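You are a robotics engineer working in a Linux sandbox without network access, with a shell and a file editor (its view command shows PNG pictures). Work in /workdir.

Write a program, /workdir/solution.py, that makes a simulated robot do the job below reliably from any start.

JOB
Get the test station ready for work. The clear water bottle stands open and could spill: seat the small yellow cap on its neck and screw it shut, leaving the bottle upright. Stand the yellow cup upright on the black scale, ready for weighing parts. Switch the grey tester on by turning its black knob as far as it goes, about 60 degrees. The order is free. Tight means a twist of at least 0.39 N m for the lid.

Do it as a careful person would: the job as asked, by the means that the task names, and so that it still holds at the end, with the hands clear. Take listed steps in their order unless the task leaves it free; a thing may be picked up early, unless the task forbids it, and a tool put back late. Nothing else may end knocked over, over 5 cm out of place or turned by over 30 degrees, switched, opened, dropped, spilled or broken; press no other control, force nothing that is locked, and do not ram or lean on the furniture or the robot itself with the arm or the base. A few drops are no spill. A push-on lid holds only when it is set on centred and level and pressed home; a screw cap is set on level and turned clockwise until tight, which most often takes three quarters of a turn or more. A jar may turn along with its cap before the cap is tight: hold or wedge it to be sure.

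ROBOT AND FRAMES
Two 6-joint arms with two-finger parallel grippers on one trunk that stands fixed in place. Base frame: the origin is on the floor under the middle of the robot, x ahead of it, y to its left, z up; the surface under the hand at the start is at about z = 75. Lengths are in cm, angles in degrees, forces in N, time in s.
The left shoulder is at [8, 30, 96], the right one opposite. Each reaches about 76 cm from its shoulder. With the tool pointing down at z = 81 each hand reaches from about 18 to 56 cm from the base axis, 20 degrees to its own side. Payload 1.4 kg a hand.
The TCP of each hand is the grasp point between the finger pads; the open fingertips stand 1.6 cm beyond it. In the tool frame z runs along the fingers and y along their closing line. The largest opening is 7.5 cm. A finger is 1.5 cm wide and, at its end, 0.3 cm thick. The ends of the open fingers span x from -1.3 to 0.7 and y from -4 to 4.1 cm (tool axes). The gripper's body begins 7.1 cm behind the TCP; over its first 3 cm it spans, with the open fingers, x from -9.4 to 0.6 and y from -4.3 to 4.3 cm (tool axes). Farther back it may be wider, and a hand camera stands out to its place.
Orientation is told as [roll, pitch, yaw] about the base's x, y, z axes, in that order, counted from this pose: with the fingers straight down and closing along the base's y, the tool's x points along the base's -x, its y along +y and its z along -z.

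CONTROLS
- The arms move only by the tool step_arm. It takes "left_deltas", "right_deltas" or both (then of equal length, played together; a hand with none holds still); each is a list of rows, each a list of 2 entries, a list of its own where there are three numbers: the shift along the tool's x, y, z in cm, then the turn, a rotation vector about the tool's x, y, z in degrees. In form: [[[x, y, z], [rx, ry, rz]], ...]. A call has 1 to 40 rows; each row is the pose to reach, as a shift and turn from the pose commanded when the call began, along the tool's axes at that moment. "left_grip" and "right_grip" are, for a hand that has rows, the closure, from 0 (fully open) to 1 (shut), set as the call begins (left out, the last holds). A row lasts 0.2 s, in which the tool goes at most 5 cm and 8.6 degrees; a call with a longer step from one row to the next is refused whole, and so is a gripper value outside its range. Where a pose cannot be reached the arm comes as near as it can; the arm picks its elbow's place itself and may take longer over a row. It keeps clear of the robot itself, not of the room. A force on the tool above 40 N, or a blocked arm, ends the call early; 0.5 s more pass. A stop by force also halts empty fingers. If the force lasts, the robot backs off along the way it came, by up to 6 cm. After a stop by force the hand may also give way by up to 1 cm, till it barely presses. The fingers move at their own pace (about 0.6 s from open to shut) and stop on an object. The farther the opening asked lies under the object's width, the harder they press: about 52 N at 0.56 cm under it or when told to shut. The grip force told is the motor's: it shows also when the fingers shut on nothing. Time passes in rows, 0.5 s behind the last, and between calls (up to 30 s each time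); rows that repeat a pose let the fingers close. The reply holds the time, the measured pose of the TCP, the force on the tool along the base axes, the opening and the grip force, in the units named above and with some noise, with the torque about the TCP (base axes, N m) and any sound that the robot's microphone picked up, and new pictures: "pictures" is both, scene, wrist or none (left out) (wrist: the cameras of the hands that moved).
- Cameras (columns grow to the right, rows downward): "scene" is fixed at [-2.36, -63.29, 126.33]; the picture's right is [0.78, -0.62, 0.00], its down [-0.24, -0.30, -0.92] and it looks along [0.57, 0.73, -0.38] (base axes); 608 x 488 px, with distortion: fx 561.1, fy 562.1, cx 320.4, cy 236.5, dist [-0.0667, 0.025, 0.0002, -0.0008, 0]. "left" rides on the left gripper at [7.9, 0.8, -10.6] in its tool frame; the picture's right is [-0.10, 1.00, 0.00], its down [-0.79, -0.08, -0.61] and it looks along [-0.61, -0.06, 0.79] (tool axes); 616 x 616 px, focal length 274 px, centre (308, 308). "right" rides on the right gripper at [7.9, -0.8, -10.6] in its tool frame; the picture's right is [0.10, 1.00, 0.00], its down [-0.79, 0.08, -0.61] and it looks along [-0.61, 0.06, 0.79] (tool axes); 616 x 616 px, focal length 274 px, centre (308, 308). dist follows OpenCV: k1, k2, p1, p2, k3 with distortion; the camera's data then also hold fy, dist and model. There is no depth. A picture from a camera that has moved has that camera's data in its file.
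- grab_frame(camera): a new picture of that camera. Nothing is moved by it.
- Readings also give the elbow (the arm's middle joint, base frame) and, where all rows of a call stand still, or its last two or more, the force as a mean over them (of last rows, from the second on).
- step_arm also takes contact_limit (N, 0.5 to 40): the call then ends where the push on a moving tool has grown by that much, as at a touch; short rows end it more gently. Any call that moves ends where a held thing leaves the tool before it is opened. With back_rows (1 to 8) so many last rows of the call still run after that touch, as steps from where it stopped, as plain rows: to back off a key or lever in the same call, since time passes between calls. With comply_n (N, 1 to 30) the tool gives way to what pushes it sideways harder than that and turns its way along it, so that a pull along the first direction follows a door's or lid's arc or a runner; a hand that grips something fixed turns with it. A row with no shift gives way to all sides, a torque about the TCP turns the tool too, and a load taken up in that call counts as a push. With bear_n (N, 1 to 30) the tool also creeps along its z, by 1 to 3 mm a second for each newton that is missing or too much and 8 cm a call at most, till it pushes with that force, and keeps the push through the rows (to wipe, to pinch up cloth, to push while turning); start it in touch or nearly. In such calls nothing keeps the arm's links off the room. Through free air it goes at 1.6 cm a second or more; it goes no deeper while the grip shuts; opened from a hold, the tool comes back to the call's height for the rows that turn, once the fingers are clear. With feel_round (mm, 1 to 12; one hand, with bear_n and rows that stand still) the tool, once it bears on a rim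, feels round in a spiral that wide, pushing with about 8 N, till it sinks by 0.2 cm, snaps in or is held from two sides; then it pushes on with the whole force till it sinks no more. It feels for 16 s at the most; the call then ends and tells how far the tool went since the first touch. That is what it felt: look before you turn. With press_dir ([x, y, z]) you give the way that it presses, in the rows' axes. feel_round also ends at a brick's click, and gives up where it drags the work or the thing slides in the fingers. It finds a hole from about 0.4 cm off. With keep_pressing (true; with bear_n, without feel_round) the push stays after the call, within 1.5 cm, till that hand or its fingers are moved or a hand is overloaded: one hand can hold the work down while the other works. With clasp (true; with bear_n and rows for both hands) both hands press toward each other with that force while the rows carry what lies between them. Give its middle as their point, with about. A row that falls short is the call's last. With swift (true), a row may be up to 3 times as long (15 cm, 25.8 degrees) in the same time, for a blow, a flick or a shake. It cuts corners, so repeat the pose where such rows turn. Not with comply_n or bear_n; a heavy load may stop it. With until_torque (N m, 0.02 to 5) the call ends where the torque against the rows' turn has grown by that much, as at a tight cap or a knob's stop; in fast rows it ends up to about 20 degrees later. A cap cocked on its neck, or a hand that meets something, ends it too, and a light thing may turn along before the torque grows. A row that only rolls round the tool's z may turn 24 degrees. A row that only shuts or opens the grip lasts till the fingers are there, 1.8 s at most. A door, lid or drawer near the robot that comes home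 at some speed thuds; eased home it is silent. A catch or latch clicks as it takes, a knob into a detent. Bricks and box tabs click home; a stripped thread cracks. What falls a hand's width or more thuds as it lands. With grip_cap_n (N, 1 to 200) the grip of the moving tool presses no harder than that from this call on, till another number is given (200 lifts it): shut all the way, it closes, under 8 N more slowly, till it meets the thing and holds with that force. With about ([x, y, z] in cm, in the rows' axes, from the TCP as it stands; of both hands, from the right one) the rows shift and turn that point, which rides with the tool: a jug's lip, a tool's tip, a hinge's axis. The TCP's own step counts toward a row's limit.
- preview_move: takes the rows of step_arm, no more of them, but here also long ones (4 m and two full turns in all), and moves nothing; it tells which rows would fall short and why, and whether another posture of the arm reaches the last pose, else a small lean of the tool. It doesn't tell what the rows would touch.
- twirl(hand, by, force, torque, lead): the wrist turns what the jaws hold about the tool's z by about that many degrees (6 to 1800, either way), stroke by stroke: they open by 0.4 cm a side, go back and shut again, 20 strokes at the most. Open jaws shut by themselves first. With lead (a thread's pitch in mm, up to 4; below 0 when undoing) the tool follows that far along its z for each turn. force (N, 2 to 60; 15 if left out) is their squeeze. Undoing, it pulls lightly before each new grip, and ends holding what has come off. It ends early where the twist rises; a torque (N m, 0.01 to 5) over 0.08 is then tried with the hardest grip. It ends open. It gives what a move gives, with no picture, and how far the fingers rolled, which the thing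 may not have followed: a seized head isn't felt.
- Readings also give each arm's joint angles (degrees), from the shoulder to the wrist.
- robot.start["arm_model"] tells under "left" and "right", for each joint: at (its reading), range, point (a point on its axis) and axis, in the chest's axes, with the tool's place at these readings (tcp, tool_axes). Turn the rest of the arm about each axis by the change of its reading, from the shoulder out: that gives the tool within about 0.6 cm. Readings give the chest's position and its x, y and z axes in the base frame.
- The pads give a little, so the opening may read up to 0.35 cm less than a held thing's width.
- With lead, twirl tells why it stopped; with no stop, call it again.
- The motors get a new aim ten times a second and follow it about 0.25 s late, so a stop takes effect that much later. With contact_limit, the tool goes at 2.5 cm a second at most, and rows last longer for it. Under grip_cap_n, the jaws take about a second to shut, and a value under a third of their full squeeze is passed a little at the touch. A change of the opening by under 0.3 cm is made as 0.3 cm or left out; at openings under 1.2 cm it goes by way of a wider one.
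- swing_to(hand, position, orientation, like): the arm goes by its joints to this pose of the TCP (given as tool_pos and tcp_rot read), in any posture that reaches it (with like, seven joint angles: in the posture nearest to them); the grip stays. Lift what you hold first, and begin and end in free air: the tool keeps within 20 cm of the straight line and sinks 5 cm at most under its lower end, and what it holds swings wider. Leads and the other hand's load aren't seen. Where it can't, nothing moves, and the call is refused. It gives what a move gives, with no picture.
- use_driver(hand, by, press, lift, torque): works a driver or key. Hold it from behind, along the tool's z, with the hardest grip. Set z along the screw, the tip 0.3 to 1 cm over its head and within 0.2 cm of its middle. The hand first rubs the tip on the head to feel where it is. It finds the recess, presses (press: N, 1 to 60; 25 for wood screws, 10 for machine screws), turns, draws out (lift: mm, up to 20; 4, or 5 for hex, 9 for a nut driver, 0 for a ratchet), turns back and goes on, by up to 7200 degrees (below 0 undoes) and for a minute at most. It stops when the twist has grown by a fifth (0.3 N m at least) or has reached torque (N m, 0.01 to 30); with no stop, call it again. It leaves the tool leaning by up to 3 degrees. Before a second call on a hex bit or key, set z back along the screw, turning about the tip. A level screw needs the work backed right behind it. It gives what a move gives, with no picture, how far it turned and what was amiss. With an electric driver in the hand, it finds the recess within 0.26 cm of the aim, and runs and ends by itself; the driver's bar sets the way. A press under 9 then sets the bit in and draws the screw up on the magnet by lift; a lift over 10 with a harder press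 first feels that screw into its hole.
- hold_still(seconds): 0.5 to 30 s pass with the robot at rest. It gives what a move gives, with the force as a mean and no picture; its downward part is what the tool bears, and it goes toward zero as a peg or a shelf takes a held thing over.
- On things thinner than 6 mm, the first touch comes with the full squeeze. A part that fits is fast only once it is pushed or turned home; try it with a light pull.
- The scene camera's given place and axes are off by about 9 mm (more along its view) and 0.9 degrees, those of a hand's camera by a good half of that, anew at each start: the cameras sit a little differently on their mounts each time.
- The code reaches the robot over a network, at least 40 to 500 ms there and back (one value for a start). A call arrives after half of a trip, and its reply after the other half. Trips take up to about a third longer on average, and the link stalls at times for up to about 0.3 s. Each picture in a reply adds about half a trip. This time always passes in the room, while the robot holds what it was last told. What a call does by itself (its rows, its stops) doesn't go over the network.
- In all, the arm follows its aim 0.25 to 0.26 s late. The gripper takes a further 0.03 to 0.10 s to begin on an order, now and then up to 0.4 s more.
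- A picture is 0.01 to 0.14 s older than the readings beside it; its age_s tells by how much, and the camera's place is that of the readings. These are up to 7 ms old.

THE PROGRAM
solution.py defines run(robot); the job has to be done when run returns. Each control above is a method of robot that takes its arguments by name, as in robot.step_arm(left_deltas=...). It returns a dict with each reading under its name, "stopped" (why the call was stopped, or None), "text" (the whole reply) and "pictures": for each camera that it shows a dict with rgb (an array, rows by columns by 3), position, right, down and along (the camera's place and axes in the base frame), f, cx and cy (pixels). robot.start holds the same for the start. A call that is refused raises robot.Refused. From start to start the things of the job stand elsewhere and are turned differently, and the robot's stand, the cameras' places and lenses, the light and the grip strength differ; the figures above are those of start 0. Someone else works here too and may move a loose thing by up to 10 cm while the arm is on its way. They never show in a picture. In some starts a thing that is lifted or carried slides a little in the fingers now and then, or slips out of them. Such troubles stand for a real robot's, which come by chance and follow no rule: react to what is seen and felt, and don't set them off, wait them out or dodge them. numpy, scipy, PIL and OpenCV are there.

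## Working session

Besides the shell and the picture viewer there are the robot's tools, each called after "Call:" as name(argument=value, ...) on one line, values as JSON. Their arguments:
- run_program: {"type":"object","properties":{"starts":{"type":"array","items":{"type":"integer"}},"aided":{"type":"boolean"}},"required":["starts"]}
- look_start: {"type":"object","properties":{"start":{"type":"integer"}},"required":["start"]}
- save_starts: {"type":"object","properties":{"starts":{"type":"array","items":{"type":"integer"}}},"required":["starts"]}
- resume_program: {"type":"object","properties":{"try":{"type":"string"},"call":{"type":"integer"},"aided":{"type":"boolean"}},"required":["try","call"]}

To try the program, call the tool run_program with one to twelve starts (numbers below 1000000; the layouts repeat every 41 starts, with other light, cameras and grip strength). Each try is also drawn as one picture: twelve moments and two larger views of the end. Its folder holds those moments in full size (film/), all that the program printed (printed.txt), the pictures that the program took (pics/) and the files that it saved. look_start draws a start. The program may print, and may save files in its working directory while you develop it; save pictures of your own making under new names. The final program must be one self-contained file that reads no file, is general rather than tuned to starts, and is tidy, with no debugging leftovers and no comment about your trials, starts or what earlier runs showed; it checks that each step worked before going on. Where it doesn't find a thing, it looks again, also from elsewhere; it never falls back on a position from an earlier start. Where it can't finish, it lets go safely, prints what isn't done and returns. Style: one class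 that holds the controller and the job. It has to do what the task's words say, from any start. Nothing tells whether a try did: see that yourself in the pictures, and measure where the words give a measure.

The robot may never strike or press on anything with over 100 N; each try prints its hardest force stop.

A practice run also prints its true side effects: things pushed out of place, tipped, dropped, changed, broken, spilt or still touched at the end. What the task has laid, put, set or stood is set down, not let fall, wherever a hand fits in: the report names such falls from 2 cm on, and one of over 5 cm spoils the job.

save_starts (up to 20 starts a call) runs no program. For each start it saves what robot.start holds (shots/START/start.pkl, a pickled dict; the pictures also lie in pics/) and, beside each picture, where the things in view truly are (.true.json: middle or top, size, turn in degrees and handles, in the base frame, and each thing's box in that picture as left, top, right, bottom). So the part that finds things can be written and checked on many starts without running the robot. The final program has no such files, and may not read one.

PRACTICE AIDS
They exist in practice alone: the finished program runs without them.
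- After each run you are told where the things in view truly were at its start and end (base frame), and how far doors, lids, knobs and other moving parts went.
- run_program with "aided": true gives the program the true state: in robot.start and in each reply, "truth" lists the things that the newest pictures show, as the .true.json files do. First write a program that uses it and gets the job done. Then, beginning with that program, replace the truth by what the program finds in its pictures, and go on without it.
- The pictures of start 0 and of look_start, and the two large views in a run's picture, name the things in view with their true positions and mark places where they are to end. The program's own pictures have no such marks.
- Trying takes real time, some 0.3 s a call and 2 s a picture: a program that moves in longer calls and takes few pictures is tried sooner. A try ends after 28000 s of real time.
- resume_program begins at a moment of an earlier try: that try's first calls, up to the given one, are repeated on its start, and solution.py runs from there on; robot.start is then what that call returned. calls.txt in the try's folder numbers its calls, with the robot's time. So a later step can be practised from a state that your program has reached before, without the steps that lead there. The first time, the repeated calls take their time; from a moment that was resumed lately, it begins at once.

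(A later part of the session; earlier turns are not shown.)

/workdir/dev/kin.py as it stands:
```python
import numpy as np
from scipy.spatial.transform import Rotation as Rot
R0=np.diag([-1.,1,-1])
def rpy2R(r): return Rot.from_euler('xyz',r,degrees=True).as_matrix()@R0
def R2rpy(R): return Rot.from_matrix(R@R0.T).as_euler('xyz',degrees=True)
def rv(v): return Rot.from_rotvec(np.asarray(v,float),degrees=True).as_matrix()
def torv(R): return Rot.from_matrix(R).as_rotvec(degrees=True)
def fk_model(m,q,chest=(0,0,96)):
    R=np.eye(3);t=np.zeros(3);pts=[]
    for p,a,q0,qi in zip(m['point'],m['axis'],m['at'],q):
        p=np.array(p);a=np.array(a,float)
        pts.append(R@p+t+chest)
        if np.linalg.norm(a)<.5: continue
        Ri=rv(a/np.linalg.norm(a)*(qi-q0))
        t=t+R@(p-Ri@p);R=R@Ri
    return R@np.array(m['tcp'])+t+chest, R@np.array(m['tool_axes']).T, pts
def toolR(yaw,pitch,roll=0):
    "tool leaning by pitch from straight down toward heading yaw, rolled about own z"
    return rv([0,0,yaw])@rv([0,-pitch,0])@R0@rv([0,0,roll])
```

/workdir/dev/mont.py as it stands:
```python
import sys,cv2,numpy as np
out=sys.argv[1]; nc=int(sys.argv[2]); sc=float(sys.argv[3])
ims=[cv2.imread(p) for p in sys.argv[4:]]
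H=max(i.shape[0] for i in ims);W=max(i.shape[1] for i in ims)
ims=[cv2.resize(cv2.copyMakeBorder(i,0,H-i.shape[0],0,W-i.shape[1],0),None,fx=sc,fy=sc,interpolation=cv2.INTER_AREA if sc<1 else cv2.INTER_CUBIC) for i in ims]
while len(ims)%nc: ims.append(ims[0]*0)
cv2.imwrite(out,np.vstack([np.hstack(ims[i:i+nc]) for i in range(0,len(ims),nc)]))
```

```bash
cd /workdir; ls -R runs/005_start0 | head -40; head -c 1500 runs/005_start0/printed.txt; cat runs/005_start0/calls.txt
```

```text
runs/005_start0:
calls.txt
film
film.png
pics
printed.txt
solution.py

runs/005_start0/film:
00_0s.png
01_0s.png
02_0s.png
03_1s.png
04_1s.png
05_1s.png
06_1s.png
07_1s.png
08_1s.png
09_4s.png
10_4s.png
11_4s.png

runs/005_start0/pics:
000_left.json
000_left.png
000_right.json
000_right.png
000_scene.json
000_scene.png
001_left.json
001_left.png
001_scene.json
001_scene.png
005_left.json
005_left.png
/workdir/runs/005_start0 ['.link', 'solution.py', 'printed.txt', 'pics'] 3.13.15 (main, Aug  5 2026, 12:25:43) [GCC 15.3.0] True
['Refused', 'start']
dict_keys(['stopped', 'text', 'time_s', 'left_tool_pos', 'left_tcp_rot', 'left_ft_force', 'left_torque', 'left_finger_gap', 'left_gripper_force', 'left_joint angles', 'left_elbow', 'right_tool_pos', 'right_tcp_rot', 'right_ft_force', 'right_torque', 'right_finger_gap', 'right_gripper_force', 'right_joint angles', 'right_elbow', 'chest position', 'chest axes', 'truth', 'pictures', 'arm_model'])
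[{'name': 'plastic cup', 'centre': [36.9, -5.9, 80.0], 'size': [7.4, 7.2, 10.0], 'yaw': -5.0, 'tilt': 0, 'foot_top_z': [75.0, 85.0]}, {'name': 'bench scale pan', 'top': [62.8, -23.2, 76.8], 'size': [14.6, 14.0], 'yaw': -135.0}, {'name': 'tester power knob', 'centre': [74.2, -6.6, 79.0], 'handles': [[73.8, -6.2, 79.0]], 'moves': 'turns', 'axis': [0.71, -0.71, 0.0], 'pivot': [74.7, -7.1, 79.0], 'now': 0.0, 'shut_open': [0.0, 60.0]}, {'name': 'water bottle', 'centre': [60.7, 9.7, 85.6], 'size': [6.4, 6.4, 21.3], 'yaw': -34.0, 'tilt': 0, 'foot_top_z': [75.0, 96.3]}, {'name': 'rubber stamp', 'centre': [43.8, -39.6, 78.9], 'size': [6.2, 3.2, 7.8], 'yaw': -125.0, 'tilt': 0, 'foot_top_z': [75.0, 82.8], 'handles': [[43.8, -39.6, 81.1]]}, {'name': 'batch card', 'centre': [33.9, -32.5, 75.1], 'size': [12.7, 7.6, 0.2], 'yaw': -131.0, 'tilt': 0, 'foot_top_z': [75.0, 75.2]}, {'name': 'marker pen', 'centre': [49.5, -32.5, 75.9], 'size': [13.5, 2.0, 1.8],1 1.1 s step_arm
2 2.8 s hold_still
3 2.9 s preview_move
4 3.9 s swing_to
5 4.0 s grab_frame
```

```bash
cd /workdir; cat >> dev/kin.py <<'E'
SIDE={'left':1,'right':-1}
T0=np.array([[0,0,1.],[0,1,0],[-1,0,0]])
LF=np.hypot(24.5,6); AF=np.degrees(np.arctan2(6,24.5))
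def fk(h,q):
    "q canonical: yaw,q2,q4,q5,w,r"
    Z=rv([0,0,q[0]]); b=np.array([6,30*SIDE[h],96.])
    s=b+Z@[2,0,0]; A=Z@rv([0,q[1],0]); e=s+A@[0,0,26.4]
    A=A@rv([0,q[2]-90,0]); j=e+A@[24.5,0,6]
    A=A@rv([0,q[3],0]); w=j+A@[7.4,0,0]
    R=A@rv([0,0,q[4]])@rv([q[5],0,0])@T0
    return w+R@[4.4,0,16.63],R,(s,e,j,w)
def canon(h,ja):
    s=SIDE[h]; return np.array([-s*ja[0],ja[1],ja[3],ja[4],s*(ja[5]-90),-s*ja[6]])
LO=np.array([-148,-88,14,-88,-88,-118]);HI=np.array([148,118,175,88,88,118])
def ik(h,p,R):
    w=np.asarray(p)-R@[4.4,0,16.63]-[6,30*SIDE[h],96]
    yaw=np.degrees(np.arctan2(w[1],w[0]))
    M=rv([0,0,-yaw])@R@T0.T
    th=np.degrees(np.arctan2(-M[2,0],M[0,0])); wy=np.degrees(np.arcsin(np.clip(M[1,0],-1,1)))
    r=np.degrees(np.arctan2(-M[1,2],M[1,1]))
    x=np.hypot(w[0],w[1])-2-7.4*np.cos(np.radians(th)); z=w[2]+7.4*np.sin(np.radians(th))
    d=np.hypot(x,z); c=(d*d-26.4**2-LF**2)/(2*26.4*LF)
    if abs(c)>1: return None
    bend=np.degrees(np.arccos(c))
    q2=np.degrees(np.arctan2(x,z)-np.arctan2(LF*np.sin(np.radians(bend)),26.4+LF*c))
    q4=bend+AF; q5=(th-q2-q4+90+180)%360-180
    q=np.array([yaw,q2,q4,q5,wy,r])
    return q if np.all(q>=LO) and np.all(q<=HI) else None
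E
python3 - <<'E'
import sys; sys.path.insert(0,'dev')
from kin import *
np.set_printoptions(precision=1,suppress=True,linewidth=200)
q=canon('left',[0.5,6.3,0,93,60.9,93.4,9.5]); p,R,_=fk('left',q); print(p,R2rpy(R),q,ik('left',p,R))
for k,ax in [((74.2,-6.6),-45),((70.7,-10.1),-45),((77.7,-10.1),-45),((74.2,-13.7),-45),((67.1,17.8),0),((62.1,22.8),0),((72.1,2.8),0),((77.1,7.8),0),((47.8,-62.1),-90)]:
    a=np.array([np.cos(np.radians(ax)),np.sin(np.radians(ax)),0])
    P=np.array([*k,79.])-0.4*a
    for h in ('left','right'):
        out=[]
        for pitch in (30,40,50,60,70,80):
            best=None
            for dy in sorted(range(-90,91,5),key=abs):
                for roll in range(-110,111,10):
                    R=toolR(ax+dy,pitch,roll)
                    q=ik(h,P-1.2*R[:,2],R)
                    if q is not None and q[2]>24: best=(dy,roll);break
                if best: break
            out.append((pitch,best))
        print(k,h,out)
E
```

```text
[ 40.1  30.  100.1] [ -0.1 -20.1   9.6] [-0.5  6.3 93.  60.9  3.4 -9.5] [-0.5  6.3 93.  60.9  3.4 -9.5]
(74.2, -6.6) left [(30, None), (40, None), (50, None), (60, None), (70, (0, 100)), (80, (0, 50))]
(74.2, -6.6) right [(30, None), (40, None), (50, (30, 90)), (60, (20, 80)), (70, (15, 70)), (80, (15, 40))]
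(70.7, -10.1) left [(30, None), (40, None), (50, None), (60, (0, 100)), (70, (0, 40)), (80, (0, -20))]
(70.7, -10.1) right [(30, (55, 110)), (40, (25, 70)), (50, (15, 50)), (60, (5, 60)), (70, (5, 30)), (80, (0, 40))]
(77.7, -10.1) left [(30, None), (40, None), (50, None), (60, None), (70, None), (80, None)]
(77.7, -10.1) right [(30, None), (40, None), (50, None), (60, (30, 80)), (70, (20, 80)), (80, (20, 50))]
(74.2, -13.7) left [(30, None), (40, None), (50, None), (60, None), (70, None), (80, None)]
(74.2, -13.7) right [(30, None), (40, (35, 90)), (50, (15, 80)), (60, (10, 60)), (70, (5, 50)), (80, (0, 60))]
(67.1, 17.8) left [(30, (0, -110)), (40, (0, -110)), (50, (0, -110)), (60, (0, -110)), (70, (0, -110)), (80, (0, -110))]
(67.1, 17.8) right [(30, None), (40, None), (50, None), (60, None), (70, None), (80, (25, 70))]
(62.1, 22.8) left [(30, (0, -110)), (40, (0, -110)), (50, (0, -110)), (60, (0, -110)), (70, (0, -110)), (80, (0, -110))]
(62.1, 22.8) right [(30, None), (40, None), (50, None), (60, None), (70, (20, 100)), (80, (20, 60))]
(72.1, 2.8) left [(30, None), (40, (-15, -110)), (50, (0, -100)), (60, (0, -100)), (70, (0, -100)), (80, (0, -110))]
(72.1, 2.8) right [(30, None), (40, None), (50, (5, 100)), (60, (0, 50)), (70, (0, 10)), (80, (0, -20))]
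(77.1, 7.8) left [(30, None), (40, None), (50, (-5, -110)), (60, (0, -100)), (70, (0, -110)), (80, (0, -110))]
(77.1, 7.8) right [(30, None), (40, None), (50, None), (60, None), (70, None), (80, None)]
(47.8, -62.1) left [(30, None), (40, None), (50, None), (60, None), (70, None), (80, None)]
(47.8, -62.1) right [(30, (0, -110)), (40, (0, -110)), (50, (0, -110)), (60, (0, -110)), (70, (0, -110)), (80, (0, -110))]
```

```bash
cd /workdir; cat > dev/ex.py <<'E'
import sys,pickle,numpy as np
from kin import *
np.set_printoptions(precision=2,suppress=True,linewidth=200)
class X:
    def __init__(s,robot):
        s.r=robot; s.last=robot.start; s.log=[]; s.cmd={}
        for h in SIDE: s.cmd[h]=s.meas(h)
        s.keep('start',robot.start)
    def meas(s,h): return np.array(s.last[h+'_tool_pos']),rpy2R(s.last[h+'_tcp_rot'])
    def keep(s,tag,r):
        if 'time_s' in r: s.last=r
        s.log.append((tag,{k:v for k,v in s.last.items() if k not in('pictures',)},r.get('pictures'),r.get('truth'),dict(s.cmd)))
        return r
    def save(s): pickle.dump(s.log,open('log.pkl','wb'))
    def truth(s,n):
        for l in s.log[::-1]:
            for t in l[3] or []:
                if t['name']==n: return t
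    def go(s,h,p,R,tag='go',pic=None,step=3.,**kw):
        p=np.array(p,float); p0,R0_=s.cmd[h]
        v=torv(R0_.T@R); d=R0_.T@(p-p0)
        n=int(max(1,np.ceil(np.linalg.norm(d)/step),np.ceil(np.linalg.norm(v)/(step*2))))
        rows=[[list(d*(i+1)/n),list(v*(i+1)/n)] for i in range(n)]
        return s.rows(h,rows,p,R,tag,pic,**kw)
    def rows(s,h,rows,p,R,tag,pic,**kw):
        if pic: kw['pictures']=pic
        r=s.r.step_arm(**{h+'_deltas':rows},**kw); s.cmd[h]=(p,R); s.keep(tag,r); s.show(h,tag,r); return r
    def show(s,h,tag,r):
        pm,Rm=s.meas(h); p,R=s.cmd[h]
        print(f"{r['time_s']:.1f}",tag,h,pm,'err',pm-p,torv(Rm@R.T),'F',r[h+'_ft_force'],'T',r[h+'_torque'],'gap',r[h+'_finger_gap'],r[h+'_gripper_force'],r['stopped'])
        extra=[l for l in r['text'].split('\n') if not l.startswith(('left_','right_','chest','time_s','left joints','right joints'))]
        if extra: print('    ',extra)
    def jgo(s,h,p,R,tag='jgo',pic=None,**kw):
        p=np.array(p,float); p0,R0_=s.cmd[h]; q0=ik(h,p0,R0_); q1=ik(h,p,R)
        if q1 is None: print('unreachable',tag); return
        n=1
        while True:
            P=[fk(h,q0+(q1-q0)*i/n)[:2] for i in range(n+1)]
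            if all(np.linalg.norm(a[0]-b[0])<4 and np.linalg.norm(torv(a[1].T@b[1]))<8 for a,b in zip(P,P[1:])): break
            n+=1
        rows=[[list(R0_.T@(a-p0)),list(torv(R0_.T@b))] for a,b in P[1:]]
        rows.append(rows[-1])
        return s.rows(h,rows,p,R,tag,pic,**kw)
    def shot(s,cam,tag='shot'): return s.keep(tag,s.r.grab_frame(camera=cam))
E
cat > solution.py <<'E'
import sys; sys.path.insert(0,'/workdir/dev')
from ex import *
def run(robot):
    x=X(robot)
    K=np.array([67.1,17.8,79.]); L='left'; Rr='right'
    x.go(L,[40,30,96],toolR(0,0))
    x.jgo(L,[52,28,95],toolR(-10,20),pic='wrist')
    x.jgo(L,[60,20,86],toolR(-10,30),pic='wrist')
    x.jgo(L,[62.5,17.8,81],toolR(0,40),pic='both')
    x.jgo(L,[64.5,17.8,80.5],toolR(0,40),pic='wrist')
    x.jgo(L,[64.5,17.8,84],toolR(-30,30),pic='wrist')
    x.jgo(L,[66,18,84],toolR(-60,10),pic='wrist')
    x.jgo(L,[66,18,84],toolR(0,0,0),pic='wrist')
    x.jgo(L,[64,18,82],toolR(0,70,-90),pic='both')
    x.jgo(L,[55,28,100],toolR(0,30),pic='wrist')
    x.save()
E
```

```text
(no output)
```

Call:
run_program(starts=[10], aided=true)

```text
start 10: the program ran to its end; ended at 15 s after 8 calls; force stops 1, the hardest at 40 N; side effects: none; picture: runs/006_start10/film.png
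truly, at the start (base frame, cm): plastic cup middle [42.8, -20.5, 80.0], turned 61.0 degrees; bench scale pan top [70.8, -2.0, 76.8], turned -90.0 degrees; tester power knob middle [67.1, 17.8, 79.0], turned to 0.0 degrees (shut 0.0, open 60.0); water bottle middle [42.6, 8.6, 85.6], turned 126.0 degrees; lid middle [40.0, 29.0, 75.6], turned -90.0 degrees; thin wire end middle [39.7, 34.8, 75.1], turned -79.0 degrees; plug block middle [56.7, 33.8, 75.7], turned -91.0 degrees; batch card middle [57.0, -29.0, 75.1], turned -86.0 degrees; switch wire middle [38.6, 47.3, 75.1]; ink pad middle [58.0, -42.2, 75.8], turned -90.0 degrees; plug block middle [60.3, 34.3, 75.4], turned -86.0 degrees; black wire middle [57.4, 41.1, 75.3]; tenth switch lever middle [41.1, 51.9, 75.3], turned to -0.0 degrees (shut 0.0, open 16.0); test switch middle [55.0, -13.5, 75.3], turned -90.0 degrees; red wire middle [59.1, 41.4, 75.3]; first switch lever middle [35.0, 52.1, 75.3], turned to -0.0 degrees (shut 0.0, open 16.0)
truly, at the end (base frame, cm): plastic cup middle [42.8, -20.5, 80.0], turned 61.0 degrees; bench scale pan top [70.8, -2.0, 76.8], turned -90.0 degrees; tester power knob middle [67.1, 17.8, 79.0], turned to -0.0 degrees (shut 0.0, open 60.0); water bottle middle [42.6, 8.6, 85.6], turned 126.0 degrees; bench scale middle [69.0, -2.0, 75.9], turned -90.0 degrees; plug block middle [68.3, 34.3, 75.4], turned -86.0 degrees; switch wire middle [55.9, 0.8, 75.1]; insulating tape middle [87.0, 15.0, 75.9], turned -90.0 degrees; switch wire middle [54.1, 0.8, 75.1]; plug block middle [56.7, 33.8, 75.7], turned -91.0 degrees; batch card middle [57.0, -29.0, 75.1], turned -86.0 degrees; ink pad middle [58.0, -42.2, 75.8], turned -90.0 degrees; tester cord middle [79.4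, 36.3, 75.8]; bench scale tare button middle [60.4, -7.5, 76.9], slid to -0.0 (shut 0.0, open 0.2); test switch middle [55.0, -13.5, 75.3], turned -90.0 degrees; tester plug middle [84.3, 40.5, 80.6], turned -90.0 degrees
truly, parts that move: tester power knob turns from 0 (shut) to 60 (open) degrees: 0 at the start, 0 to 0 on the way, -0 at the end; tenth switch lever turns from 0 (shut) to 16 (open) degrees: -0 at the start, -0 to -0 on the way, -0 at the end; first switch lever turns from 0 (shut) to 16 (open) degrees: -0 at the start, -0 to -0 on the way, -0 at the end; bench scale tare button slides from 0 (shut) to 2 (open) mm: -0 at the start, -0 to -0 on the way, -0 at the end
1.3 go left [39.77 29.77 95.5 ] err [-0.23 -0.23 -0.5 ] [-0.4  1.1 -0.4] F [1.7, -0.7, -2.3] T [-0.02, -0.04, -0.02] gap 7.49 0.1 None
3.1 jgo left [51.67 28.08 95.28] err [-0.33  0.08  0.28] [0.31 0.15 0.6 ] F [-6.3, -0.5, -1.4] T [0.05, 0.02, 0.06] gap 7.49 0.0 None
5.0 jgo left [59.96 20.   86.85] err [-0.04  0.    0.85] [-0.33 -0.35 -0.35] F [-4.4, 0.6, 0.6] T [0.01, 0.07, -0.08] gap 7.49 0.0 None
6.4 jgo left [62.72 17.78 81.83] err [ 0.22 -0.02  0.83] [-0.38 -0.6  -0.42] F [-0.7, 0.3, 1.9] T [0.01, 0.06, -0.07] gap 7.49 0.1 None
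7.8 jgo left [64.42 17.65 80.89] err [-0.08 -0.15  0.39] [-0.31 -0.4  -0.16] F [-7.7, 1.1, 0.7] T [-0.04, -0.05, 0.01] gap 7.49 0.0 None
9.9 jgo left [64.63 17.69 84.67] err [ 0.13 -0.11  0.67] [-0.08 -0.65  0.25] F [-3.9, 0.5, -0.4] T [0.0, 0.0, 0.05] gap 7.49 0.0 None
unreachable jgo
unreachable jgo
12.7 jgo left [67.47 16.51 81.19] err [ 3.47 -1.49 -0.81] [ 46.47  17.58 -34.69] F [3.9, -1.5, -0.3] T [0.05, 0.09, 0.11] gap 7.49 0.2 stopped in row 10 (left hand): the force on the tool passed its limit at 40 N (the readings are from after the stop); the commanded pose is now the measured one
     ['stops so far: 1, the hardest at 40 N', 'stopped in row 10 (left hand): the force on the tool passed its limit at 40 N (the readings are from after the stop); the commanded pose is now the measured one']
14.5 jgo left [66.74 16.18 79.67] err [ 11.74 -11.82 -20.33] [ 0.71 -4.06  8.36] F [-8.7, 2.3, 0.0] T [-0.23, -0.21, 0.24] gap 7.49 0.1 None
     ['left hand out of reach, approached as far as the arm can: row 4 (row 4: the arm is stretched; short by 0.5 cm and 3.0 degrees)', 'stops so far: 1, the hardest at 40 N']
```

```bash
cd /workdir; ls runs/006_start10/pics/*.png; python3 dev/mont.py pics/m1.png 2 1.3 runs/006_start10/pics/{002,003,004,005}_left.png
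```

```text
runs/006_start10/pics/000_left.png
runs/006_start10/pics/000_right.png
runs/006_start10/pics/000_scene.png
runs/006_start10/pics/002_left.png
runs/006_start10/pics/003_left.png
runs/006_start10/pics/004_left.png
runs/006_start10/pics/004_scene.png
runs/006_start10/pics/005_left.png
runs/006_start10/pics/006_left.png
runs/006_start10/pics/007_left.png
runs/006_start10/pics/007_scene.png
runs/006_start10/pics/008_left.png
```

View /workdir/pics/m1.png

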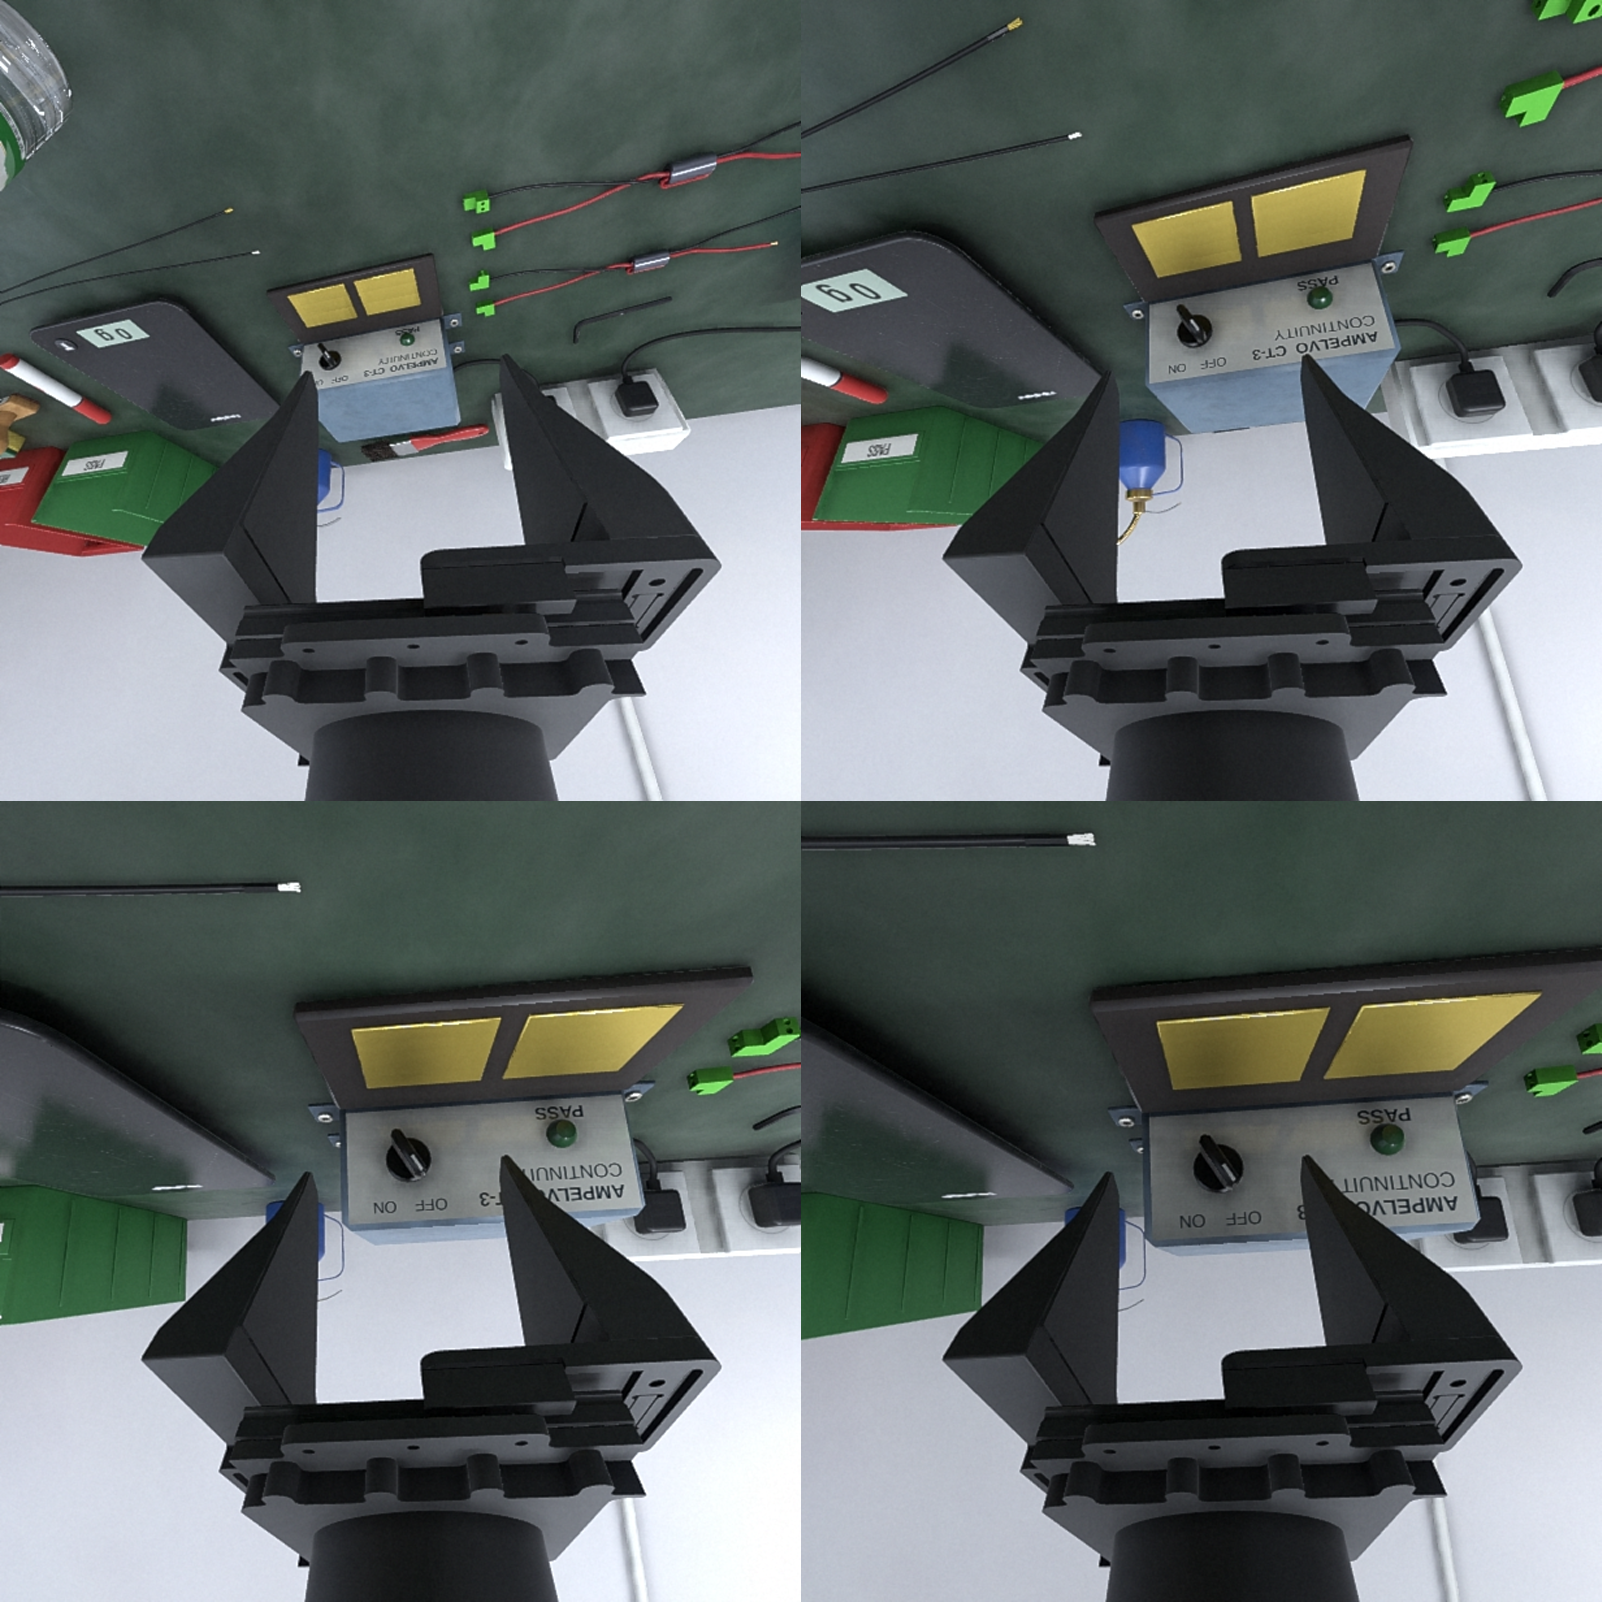

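```bash
cd /workdir; python3 - <<'E'
import cv2,numpy as np
out=[]
for n,c in (('003',(302,252)),('005',(320,280)),('006',None),('007',None)):
    im=cv2.imread(f'runs/006_start10/pics/{n}_left.png')
    if c: im=cv2.resize(im[c[1]-50:c[1]+50,c[0]-50:c[0]+50],(616,616),interpolation=cv2.INTER_CUBIC)
    out.append((255*(im[::-1,::-1]/255.)**0.6).astype(np.uint8))
cv2.imwrite('pics/m1.png',np.vstack([np.hstack(out[:2]),np.hstack(out[2:])]))
E
```

```text
(no output)
```

View /workdir/pics/m1.png

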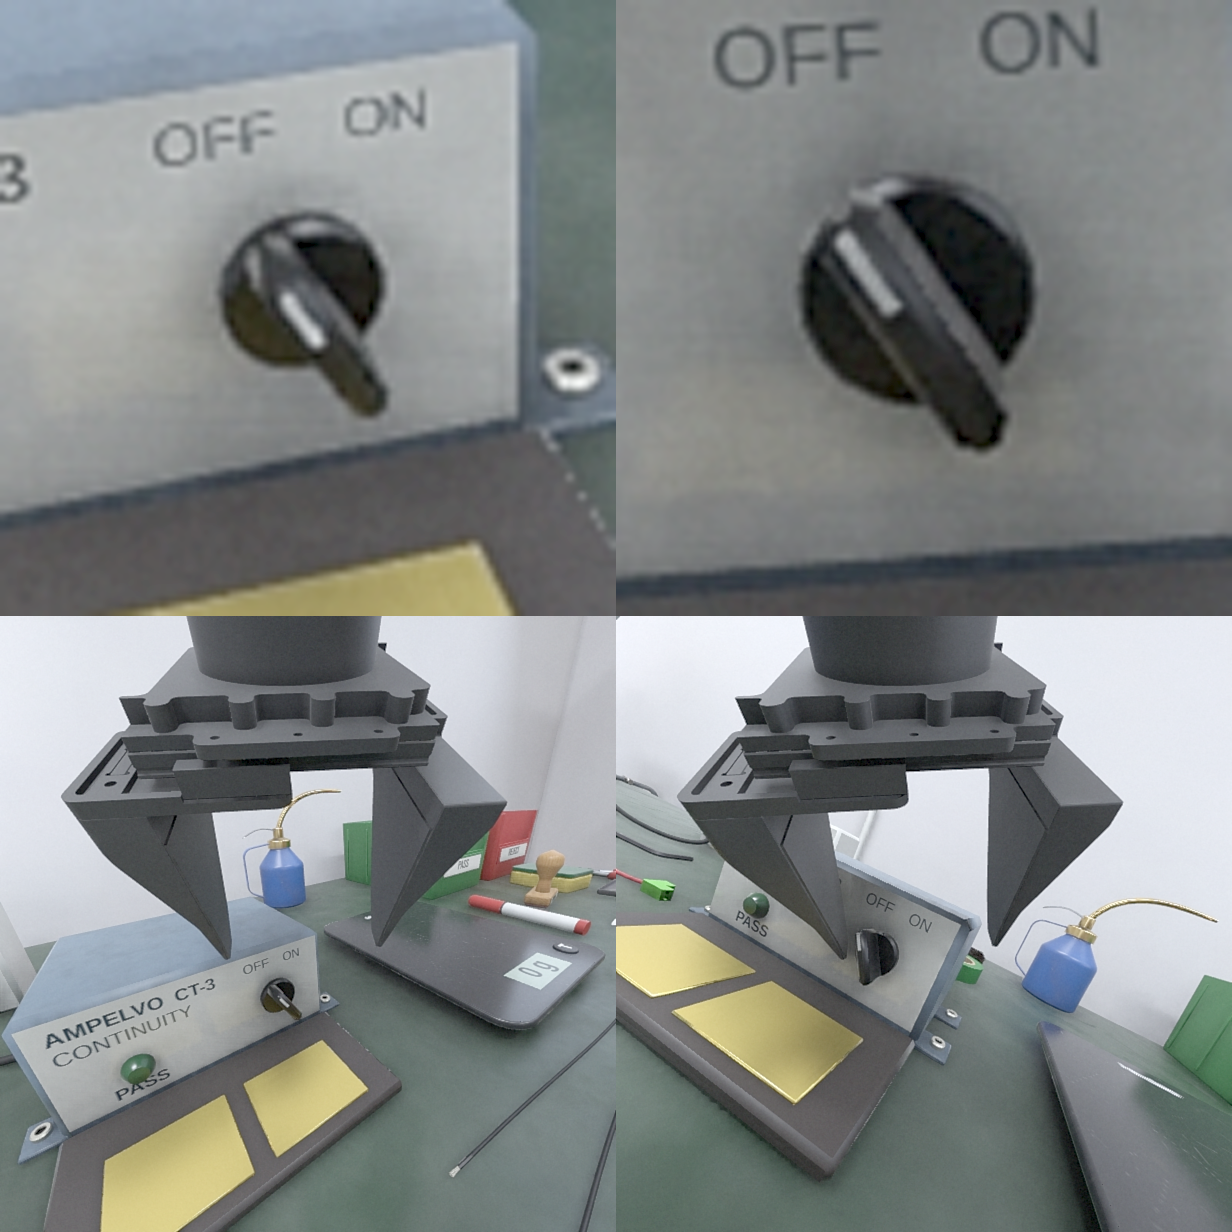

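```bash
cd /workdir; cat > solution.py <<'E'
import sys; sys.path.insert(0,'/workdir/dev')
from ex import *
def run(robot):
    x=X(robot)
    L='left'; R='right'
    x.go(L,[40,30,97],toolR(0,0)); x.go(R,[40,-30,97],toolR(0,0))
    x.jgo(L,[42,25,106],toolR(0,25)); x.jgo(R,[42,-25,106],toolR(0,25))
    x.jgo(L,[28,16,100],toolR(0,0,0))
    x.jgo(R,[28,-4,114],toolR(88,85,0),pic='wrist')
    x.jgo(L,[28,16,100],toolR(0,0,90)); x.shot(R)
    x.jgo(L,[28,16,100],toolR(0,0,90),left_grip=1.0); x.r.hold_still(seconds=1); x.shot(R)
    x.jgo(L,[28,16,100],toolR(0,0,-60),left_grip=0.0); x.shot(R)
    x.jgo(R,[42,-25,106],toolR(0,25))
    x.jgo(L,[42,25,106],toolR(0,25))
    for h,P in ((L,[([42,25,106],-30,25,0),([50,5,106],-30,30,0),([50,5,106],-30,30,60),([50,5,106],-30,30,-60),([40,0,102],-30,10,0),([35,0,100],-30,0,0),([35,0,100],-30,0,-80),([35,0,100],-30,0,80),([60,0,104],-30,45,0),([62,0,104],-30,60,-90),([45,10,106],-60,30,0),([45,10,106],0,30,0),([42,25,106],0,25,0)]),
                (R,[([42,-25,106],20,25,0),([50,-10,106],20,30,0),([50,-10,106],20,30,60),([50,-10,106],20,30,-60),([40,-5,102],30,10,0),([35,-5,100],30,0,0),([35,-5,100],30,0,-80),([35,-5,100],30,0,80),([60,-10,104],20,45,0),([62,-15,104],20,60,90),([45,-15,106],50,30,0),([45,-15,106],-10,30,0),([56,-22,95],10,25,0),([64,-14,88],10,40,0),([55,-20,88],10,20,0)])):
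        for p,y,pi,ro in P: x.jgo(h,p,toolR(y,pi,ro),tag='cal',pic='wrist')
    x.shot('scene')
    x.save()
E
```

```text
(no output)
```

Call:
run_program(starts=[2,19], aided=true)

```text
start 2: the program ran to its end; ended at 81 s after 35 calls; force stops 0; side effects: none; picture: runs/007_start2/film.png
truly, at the start (base frame, cm): plastic cup middle [30.3, -9.5, 80.0], turned -174.0 degrees; bench scale pan top [62.8, -23.2, 76.8], turned -135.0 degrees; tester power knob middle [74.2, -6.6, 79.0], turned to 0.0 degrees (shut 0.0, open 60.0); water bottle middle [50.5, 8.8, 85.6], turned -18.0 degrees; batch card middle [33.9, -32.5, 75.1], turned -131.0 degrees; rubber stamp middle [43.8, -39.6, 78.9], turned -125.0 degrees; test switch lever middle [42.5, -21.2, 75.3], turned to -0.0 degrees (shut 0.0, open 16.0); marker pen middle [49.5, -32.5, 75.9], turned -50.0 degrees; test switch middle [43.5, -20.2, 75.3], turned -135.0 degrees; bench scale tare button middle [51.5, -19.7, 76.9], slid to -0.0 (shut 0.0, open 0.2); sponge middle [38.2, -49.5, 76.6]; ink pad middle [25.3, -42.6, 75.8], turned -135.0 degrees; bench scale middle [61.5, -21.9, 75.9], turned -135.0 degrees; switch wire middle [54.2, -10.7, 75.1]; switch wire middle [52.9, -9.4, 75.1]; lid middle [62.9, 20.5, 75.6], turned -135.0 degrees
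truly, at the end (base frame, cm): plastic cup middle [30.3, -9.5, 80.0], turned -174.0 degrees; bench scale pan top [62.8, -23.2, 76.8], turned -135.0 degrees; tester power knob middle [74.2, -6.6, 79.0], turned to 0.0 degrees (shut 0.0, open 60.0); water bottle middle [50.5, 8.8, 85.6], turned -18.0 degrees; bench scale tare button middle [51.5, -19.7, 76.9], slid to -0.0 (shut 0.0, open 0.2); bench scale middle [61.5, -21.9, 75.9], turned -135.0 degrees; switch wire middle [54.2, -10.7, 75.1]; switch wire middle [52.9, -9.4, 75.1]; test switch middle [43.5, -20.2, 75.3], turned -135.0 degrees; marker pen middle [49.5, -32.5, 75.9], turned -50.0 degrees; rubber stamp middle [43.8, -39.6, 78.9], turned -125.0 degrees; batch card middle [33.9, -32.5, 75.1], turned -131.0 degrees; insulating tape middle [86.3, -22.6, 75.9], turned -135.0 degrees; sponge middle [38.2, -49.5, 76.6]; parts bin middle [61.9, -53.4, 81.2], turned -135.0 degrees; oil can middle [82.0, -41.0, 84.3], turned 35.0 degrees
truly, parts that move: tester power knob turns from 0 (shut) to 60 (open) degrees: 0 at the start, 0 to 0 on the way, 0 at the end; test switch lever turns from 0 (shut) to 16 (open) degrees: -0 at the start, -0 to -0 on the way, -0 at the end; bench scale tare button slides from 0 (shut) to 2 (open) mm: -0 at the start, -0 to -0 on the way, -0 at the end
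 4.96 106.06] err [-0.01 -0.04  0.06] [ 0.53 -0.16 -0.24] F [-1.7, -0.4, -2.1] T [0.06, -0.05, -0.03] gap 7.44 0.0 None
unreachable cal
unreachable cal
unreachable cal
unreachable cal
unreachable cal
39.3 cal left [ 61.89  -0.1  104.89] err [-0.11 -0.1   0.89] [ 0.11 -0.41 -0.2 ] F [0.1, 0.0, 2.5] T [0.06, 0.0, 0.08] gap 7.44 0.0 None
43.4 cal left [ 45.35  10.17 105.65] err [ 0.35  0.17 -0.35] [0.17 0.1  0.6 ] F [3.2, -0.9, 0.5] T [-0.02, -0.05, 0.02] gap 7.44 0.0 None
45.9 cal left [ 45.14  10.1  105.61] err [ 0.14  0.1  -0.39] [ 0.18  0.7  -0.2 ] F [5.3, -1.8, 2.9] T [0.05, 0.08, -0.08] gap 7.44 0.0 None
47.8 cal left [ 42.05  24.99 105.86] err [ 0.05 -0.01 -0.14] [0.18 0.   0.48] F [3.6, -1.2, 2.4] T [-0.02, -0.03, 0.06] gap 7.44 0.1 None
49.3 cal right [ 41.99 -24.88 106.07] err [-0.01  0.12  0.07] [-0.07 -0.34 -0.18] F [-0.3, 0.5, -0.5] T [-0.03, -0.02, -0.07] gap 7.52 0.1 None
51.4 cal right [ 50.01  -9.94 106.57] err [0.01 0.06 0.57] [ 0.4 -0.6  0.2] F [-6.5, -2.7, -3.7] T [0.0, -0.03, 0.03] gap 7.52 0.1 None
53.9 cal right [ 50.08  -9.98 105.56] err [ 0.08  0.02 -0.44] [-0.7   0.62  0.39] F [5.1, 1.1, 3.1] T [-0.08, -0.01, 0.01] gap 7.52 0.1 None
58.0 cal right [ 49.92 -10.12 106.17] err [-0.08 -0.12  0.17] [ 0.61 -0.11 -0.34] F [-3.7, -3.0, -2.0] T [0.03, 0.03, -0.06] gap 7.52 0.1 None
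unreachable cal
unreachable cal
unreachable cal
62.3 cal right [35.28 -5.09 99.71] err [ 0.28 -0.09 -0.29] [-0.28  0.02 -0.1 ] F [-2.9, -1.6, -2.3] T [-0.05, -0.08, -0.01] gap 7.52 0.0 None
65.4 cal right [ 59.66  -9.84 104.14] err [-0.34  0.16  0.14] [ 0.3   0.21 -0.25] F [-1.5, -0.7, 0.3] T [0.06, 0.07, -0.02] gap 7.52 0.1 None
68.8 cal right [ 62.13 -14.94 103.38] err [ 0.13  0.06 -0.62] [-0.46  0.68 -0.1 ] F [5.2, 1.0, -0.1] T [-0.08, 0.03, -0.03] gap 7.52 0.1 None
72.7 cal right [ 45.17 -15.07 105.47] err [ 0.17 -0.07 -0.53] [-0.27  0.46 -0.6 ] F [-0.7, -0.2, -0.6] T [-0.01, -0.05, -0.07] gap 7.52 0.0 None
75.2 cal right [ 44.92 -15.02 106.08] err [-0.08 -0.02  0.08] [ 0.07 -0.11  0.25] F [-3.7, -1.5, -3.1] T [0.04, -0.03, 0.06] gap 7.52 0.0 None
77.1 cal right [ 55.66 -22.14  95.15] err [-0.34 -0.14  0.15] [-0.25 -0.15 -0.43] F [-2.2, 0.1, -0.4] T [-0.06, 0.05, -0.01] gap 7.52 0.0 None
78.8 cal right [ 64.15 -14.09  88.42] err [ 0.15 -0.09  0.42] [ 0.22 -0.37  0.23] F [5.5, 1.3, 0.7] T [0.06, 0.09, 0.02] gap 7.52 0.0 None
80.2 cal right [ 55.19 -20.1   87.55] err [ 0.19 -0.1  -0.45] [ 0.  -0.  -0.3] F [11.7, 3.2, 0.9] T [-0.03, 0.05, -0.04] gap 7.52 0.1 None

start 19: the program ran to its end; ended at 79 s after 35 calls; force stops 0; side effects: none; picture: runs/007_start19/film.png
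truly, at the start (base frame, cm): plastic cup middle [39.7, -8.1, 80.0], turned 37.0 degrees; bench scale pan top [62.8, -23.2, 76.8], turned -135.0 degrees; tester power knob middle [74.2, -6.6, 79.0], turned to 0.0 degrees (shut 0.0, open 60.0); water bottle middle [59.6, 8.7, 85.6], turned 168.0 degrees; batch card middle [33.9, -32.5, 75.1], turned -131.0 degrees; rubber stamp middle [43.8, -39.6, 78.9], turned -125.0 degrees; marker pen middle [49.5, -32.5, 75.9], turned -50.0 degrees; test switch lever middle [42.5, -21.2, 75.3], turned to -0.0 degrees (shut 0.0, open 16.0); test switch middle [43.5, -20.2, 75.3], turned -135.0 degrees; bench scale tare button middle [51.5, -19.7, 76.9], slid to -0.0 (shut 0.0, open 0.2); sponge middle [38.2, -49.5, 76.6]; ink pad middle [25.3, -42.6, 75.8], turned -135.0 degrees; bench scale middle [61.5, -21.9, 75.9], turned -135.0 degrees; switch wire middle [54.2, -10.7, 75.1]; switch wire middle [52.9, -9.4, 75.1]; lid middle [62.9, 20.5, 75.6], turned -135.0 degrees
truly, at the end (base frame, cm): plastic cup middle [39.7, -8.1, 80.0], turned 37.0 degrees; bench scale pan top [62.8, -23.2, 76.8], turned -135.0 degrees; tester power knob middle [74.2, -6.6, 79.0], turned to 0.0 degrees (shut 0.0, open 60.0); water bottle middle [59.6, 8.7, 85.6], turned 168.0 degrees; bench scale tare button middle [51.5, -19.7, 76.9], slid to -0.0 (shut 0.0, open 0.2); bench scale middle [61.5, -21.9, 75.9], turned -135.0 degrees; switch wire middle [54.2, -10.7, 75.1]; switch wire middle [52.9, -9.4, 75.1]; test switch middle [43.5, -20.2, 75.3], turned -135.0 degrees; marker pen middle [49.5, -32.5, 75.9], turned -50.0 degrees; batch card middle [33.9, -32.5, 75.1], turned -131.0 degrees; insulating tape middle [86.3, -22.6, 75.9],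 turned -135.0 degrees; parts bin middle [61.9, -53.4, 81.2], turned -135.0 degrees; oil can middle [82.0, -41.0, 84.3], turned 35.0 degrees; lid middle [62.9, 20.5, 75.6], turned -135.0 degrees; ink pad middle [25.3, -42.6, 75.8], turned -135.0 degrees
truly, parts that move: tester power knob turns from 0 (shut) to 60 (open) degrees: 0 at the start, 0 to 0 on the way, 0 at the end; test switch lever turns from 0 (shut) to 16 (open) degrees: -0 at the start, -0 to -0 on the way, -0 at the end; bench scale tare button slides from 0 (shut) to 2 (open) mm: -0 at the start, -0 to -0 on the way, -0 at the end
 cal left [ 50.01   5.05 106.11] err [0.01 0.05 0.11] [ 0.28 -0.32 -0.22] F [-9.0, 4.1, -5.4] T [-0.02, -0.06, -0.07] gap 7.5 0.0 None
unreachable cal
unreachable cal
unreachable cal
unreachable cal
unreachable cal
38.5 cal left [ 61.95  -0.19 104.81] err [-0.05 -0.19  0.81] [ 0.01 -0.58  0.2 ] F [0.8, -1.6, 2.4] T [0.04, 0.06, 0.03] gap 7.5 0.0 None
42.5 cal left [ 45.17  10.2  105.21] err [ 0.17  0.2  -0.79] [0.64 0.88 0.45] F [-1.3, 0.6, -2.7] T [0.04, -0.06, 0.04] gap 7.5 0.1 None
45.0 cal left [ 45.03   9.96 105.61] err [ 0.03 -0.04 -0.39] [ 0.   0.8 -0.2] F [3.0, -1.3, 1.5] T [0.0, 0.03, -0.04] gap 7.5 0.1 None
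46.8 cal left [ 42.12  25.11 105.78] err [ 0.12  0.11 -0.22] [0.54 0.2  0.25] F [0.7, 0.3, 0.5] T [0.0, -0.04, -0.04] gap 7.5 0.2 None
48.2 cal right [ 41.86 -25.02 106.06] err [-0.14 -0.02  0.06] [-0.1  -0.25 -0.18] F [-5.1, 0.9, -3.9] T [-0.03, -0.08, -0.08] gap 7.5 0.0 None
50.2 cal right [ 49.97  -9.96 106.51] err [-0.03  0.04  0.51] [ 0.35 -0.19  0.55] F [-9.9, -5.4, -6.8] T [0.08, -0.04, 0.14] gap 7.5 0.2 None
52.6 cal right [ 50.05  -9.81 105.4 ] err [ 0.05  0.19 -0.6 ] [-0.77  0.69  0.27] F [9.8, 4.0, 5.1] T [-0.1, 0.05, 0.04] gap 7.5 0.1 None
56.7 cal right [ 49.83 -10.07 106.19] err [-0.17 -0.07  0.19] [ 0.42 -0.08 -0.04] F [-0.8, -1.2, -1.7] T [0.07, 0.02, -0.01] gap 7.5 0.0 None
unreachable cal
unreachable cal
unreachable cal
60.9 cal right [35.2  -5.04 99.54] err [ 0.2  -0.04 -0.46] [-0.41  0.18  0.3 ] F [3.8, 2.3, 1.5] T [-0.02, 0.0, 0.04] gap 7.5 0.0 None
64.0 cal right [ 59.51  -9.83 104.23] err [-0.49  0.17  0.23] [-0.13  0.16 -0.07] F [-4.1, -1.4, -1.2] T [-0.01, 0.03, -0.01] gap 7.5 0.0 None
67.2 cal right [ 62.05 -14.85 103.3 ] err [ 0.05  0.15 -0.7 ] [-0.75  0.89  0.3 ] F [6.0, 2.0, 1.2] T [-0.06, 0.03, -0.03] gap 7.5 0.1 None
71.1 cal right [ 45.12 -15.04 105.23] err [ 0.12 -0.04 -0.77] [-0.38  0.78 -0.5 ] F [0.2, -0.1, -1.6] T [-0.01, -0.08, -0.03] gap 7.5 0.1 None
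73.5 cal right [ 45.01 -15.01 105.71] err [ 0.01 -0.01 -0.29] [-0.    0.51  0.35] F [1.0, 0.5, 0.7] T [0.01, 0.08, 0.0] gap 7.5 0.0 None
75.3 cal right [ 55.65 -22.19  95.09] err [-0.35 -0.19  0.09] [-0.32  0.25 -0.43] F [-7.7, -0.5, -2.5] T [-0.03, 0.04, -0.05] gap 7.5 0.1 None
77.0 cal right [ 63.96 -13.86  88.73] err [-0.04  0.14  0.73] [ 0.11 -0.59  0.4 ] F [-5.5, -3.1, -0.4] T [0.01, -0.01, 0.07] gap 7.5 0.1 None
78.4 cal right [ 54.83 -20.05  87.58] err [-0.17 -0.05 -0.42] [-0.2   0.57 -0.13] F [-5.1, -0.6, -1.6] T [-0.03, -0.13, -0.03] gap 7.5 0.0 None
```

```bash
cd /workdir; python3 - <<'E'
import pickle,cv2,numpy as np,sys
sys.path.insert(0,'dev')
from kin import *
log=pickle.load(open('runs/007_start2/log.pkl','rb'))
out=[]
for tag,r,pics,tr,cmd in log[1:]:
    if pics and 'right' in pics and tag in('jgo','shot'):
        c=pics['right']; im=np.ascontiguousarray((255*(c['rgb'][...,::-1]/255.)**0.6).astype(np.uint8))
        im=cv2.resize(im,None,fx=2,fy=2)
        p=np.array(r['left_tool_pos']);R=rpy2R(r['left_tcp_rot'])
        def pr(P):
            d=np.array(P)-c['position']; return tuple(int(2*v) for v in (308+c['f']*d@c['right']/(d@c['along']),308+c['f']*d@c['down']/(d@c['along'])))
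        for x in range(-10,11,2):
            for z in range(-24,3,2):
                if len(out)==0: cv2.circle(im,pr(p+R@[x,0,z]),2 if (x or z) else 5,(0,0,255) if x%10 and z%10 else (0,255,0),-1)
                elif len(out)<3: cv2.circle(im,pr(p+R@[-4.4,x,z]),2 if (x or z) else 5,(0,0,255) if x%10 and z%10 else (0,255,0),-1)
        out.append(im[:800,200:1000][::-1,::-1])
cv2.imwrite('pics/m1.png',np.vstack([np.hstack(out[:2]),np.hstack(out[2:4])]))
E
```

```text
(no output)
```

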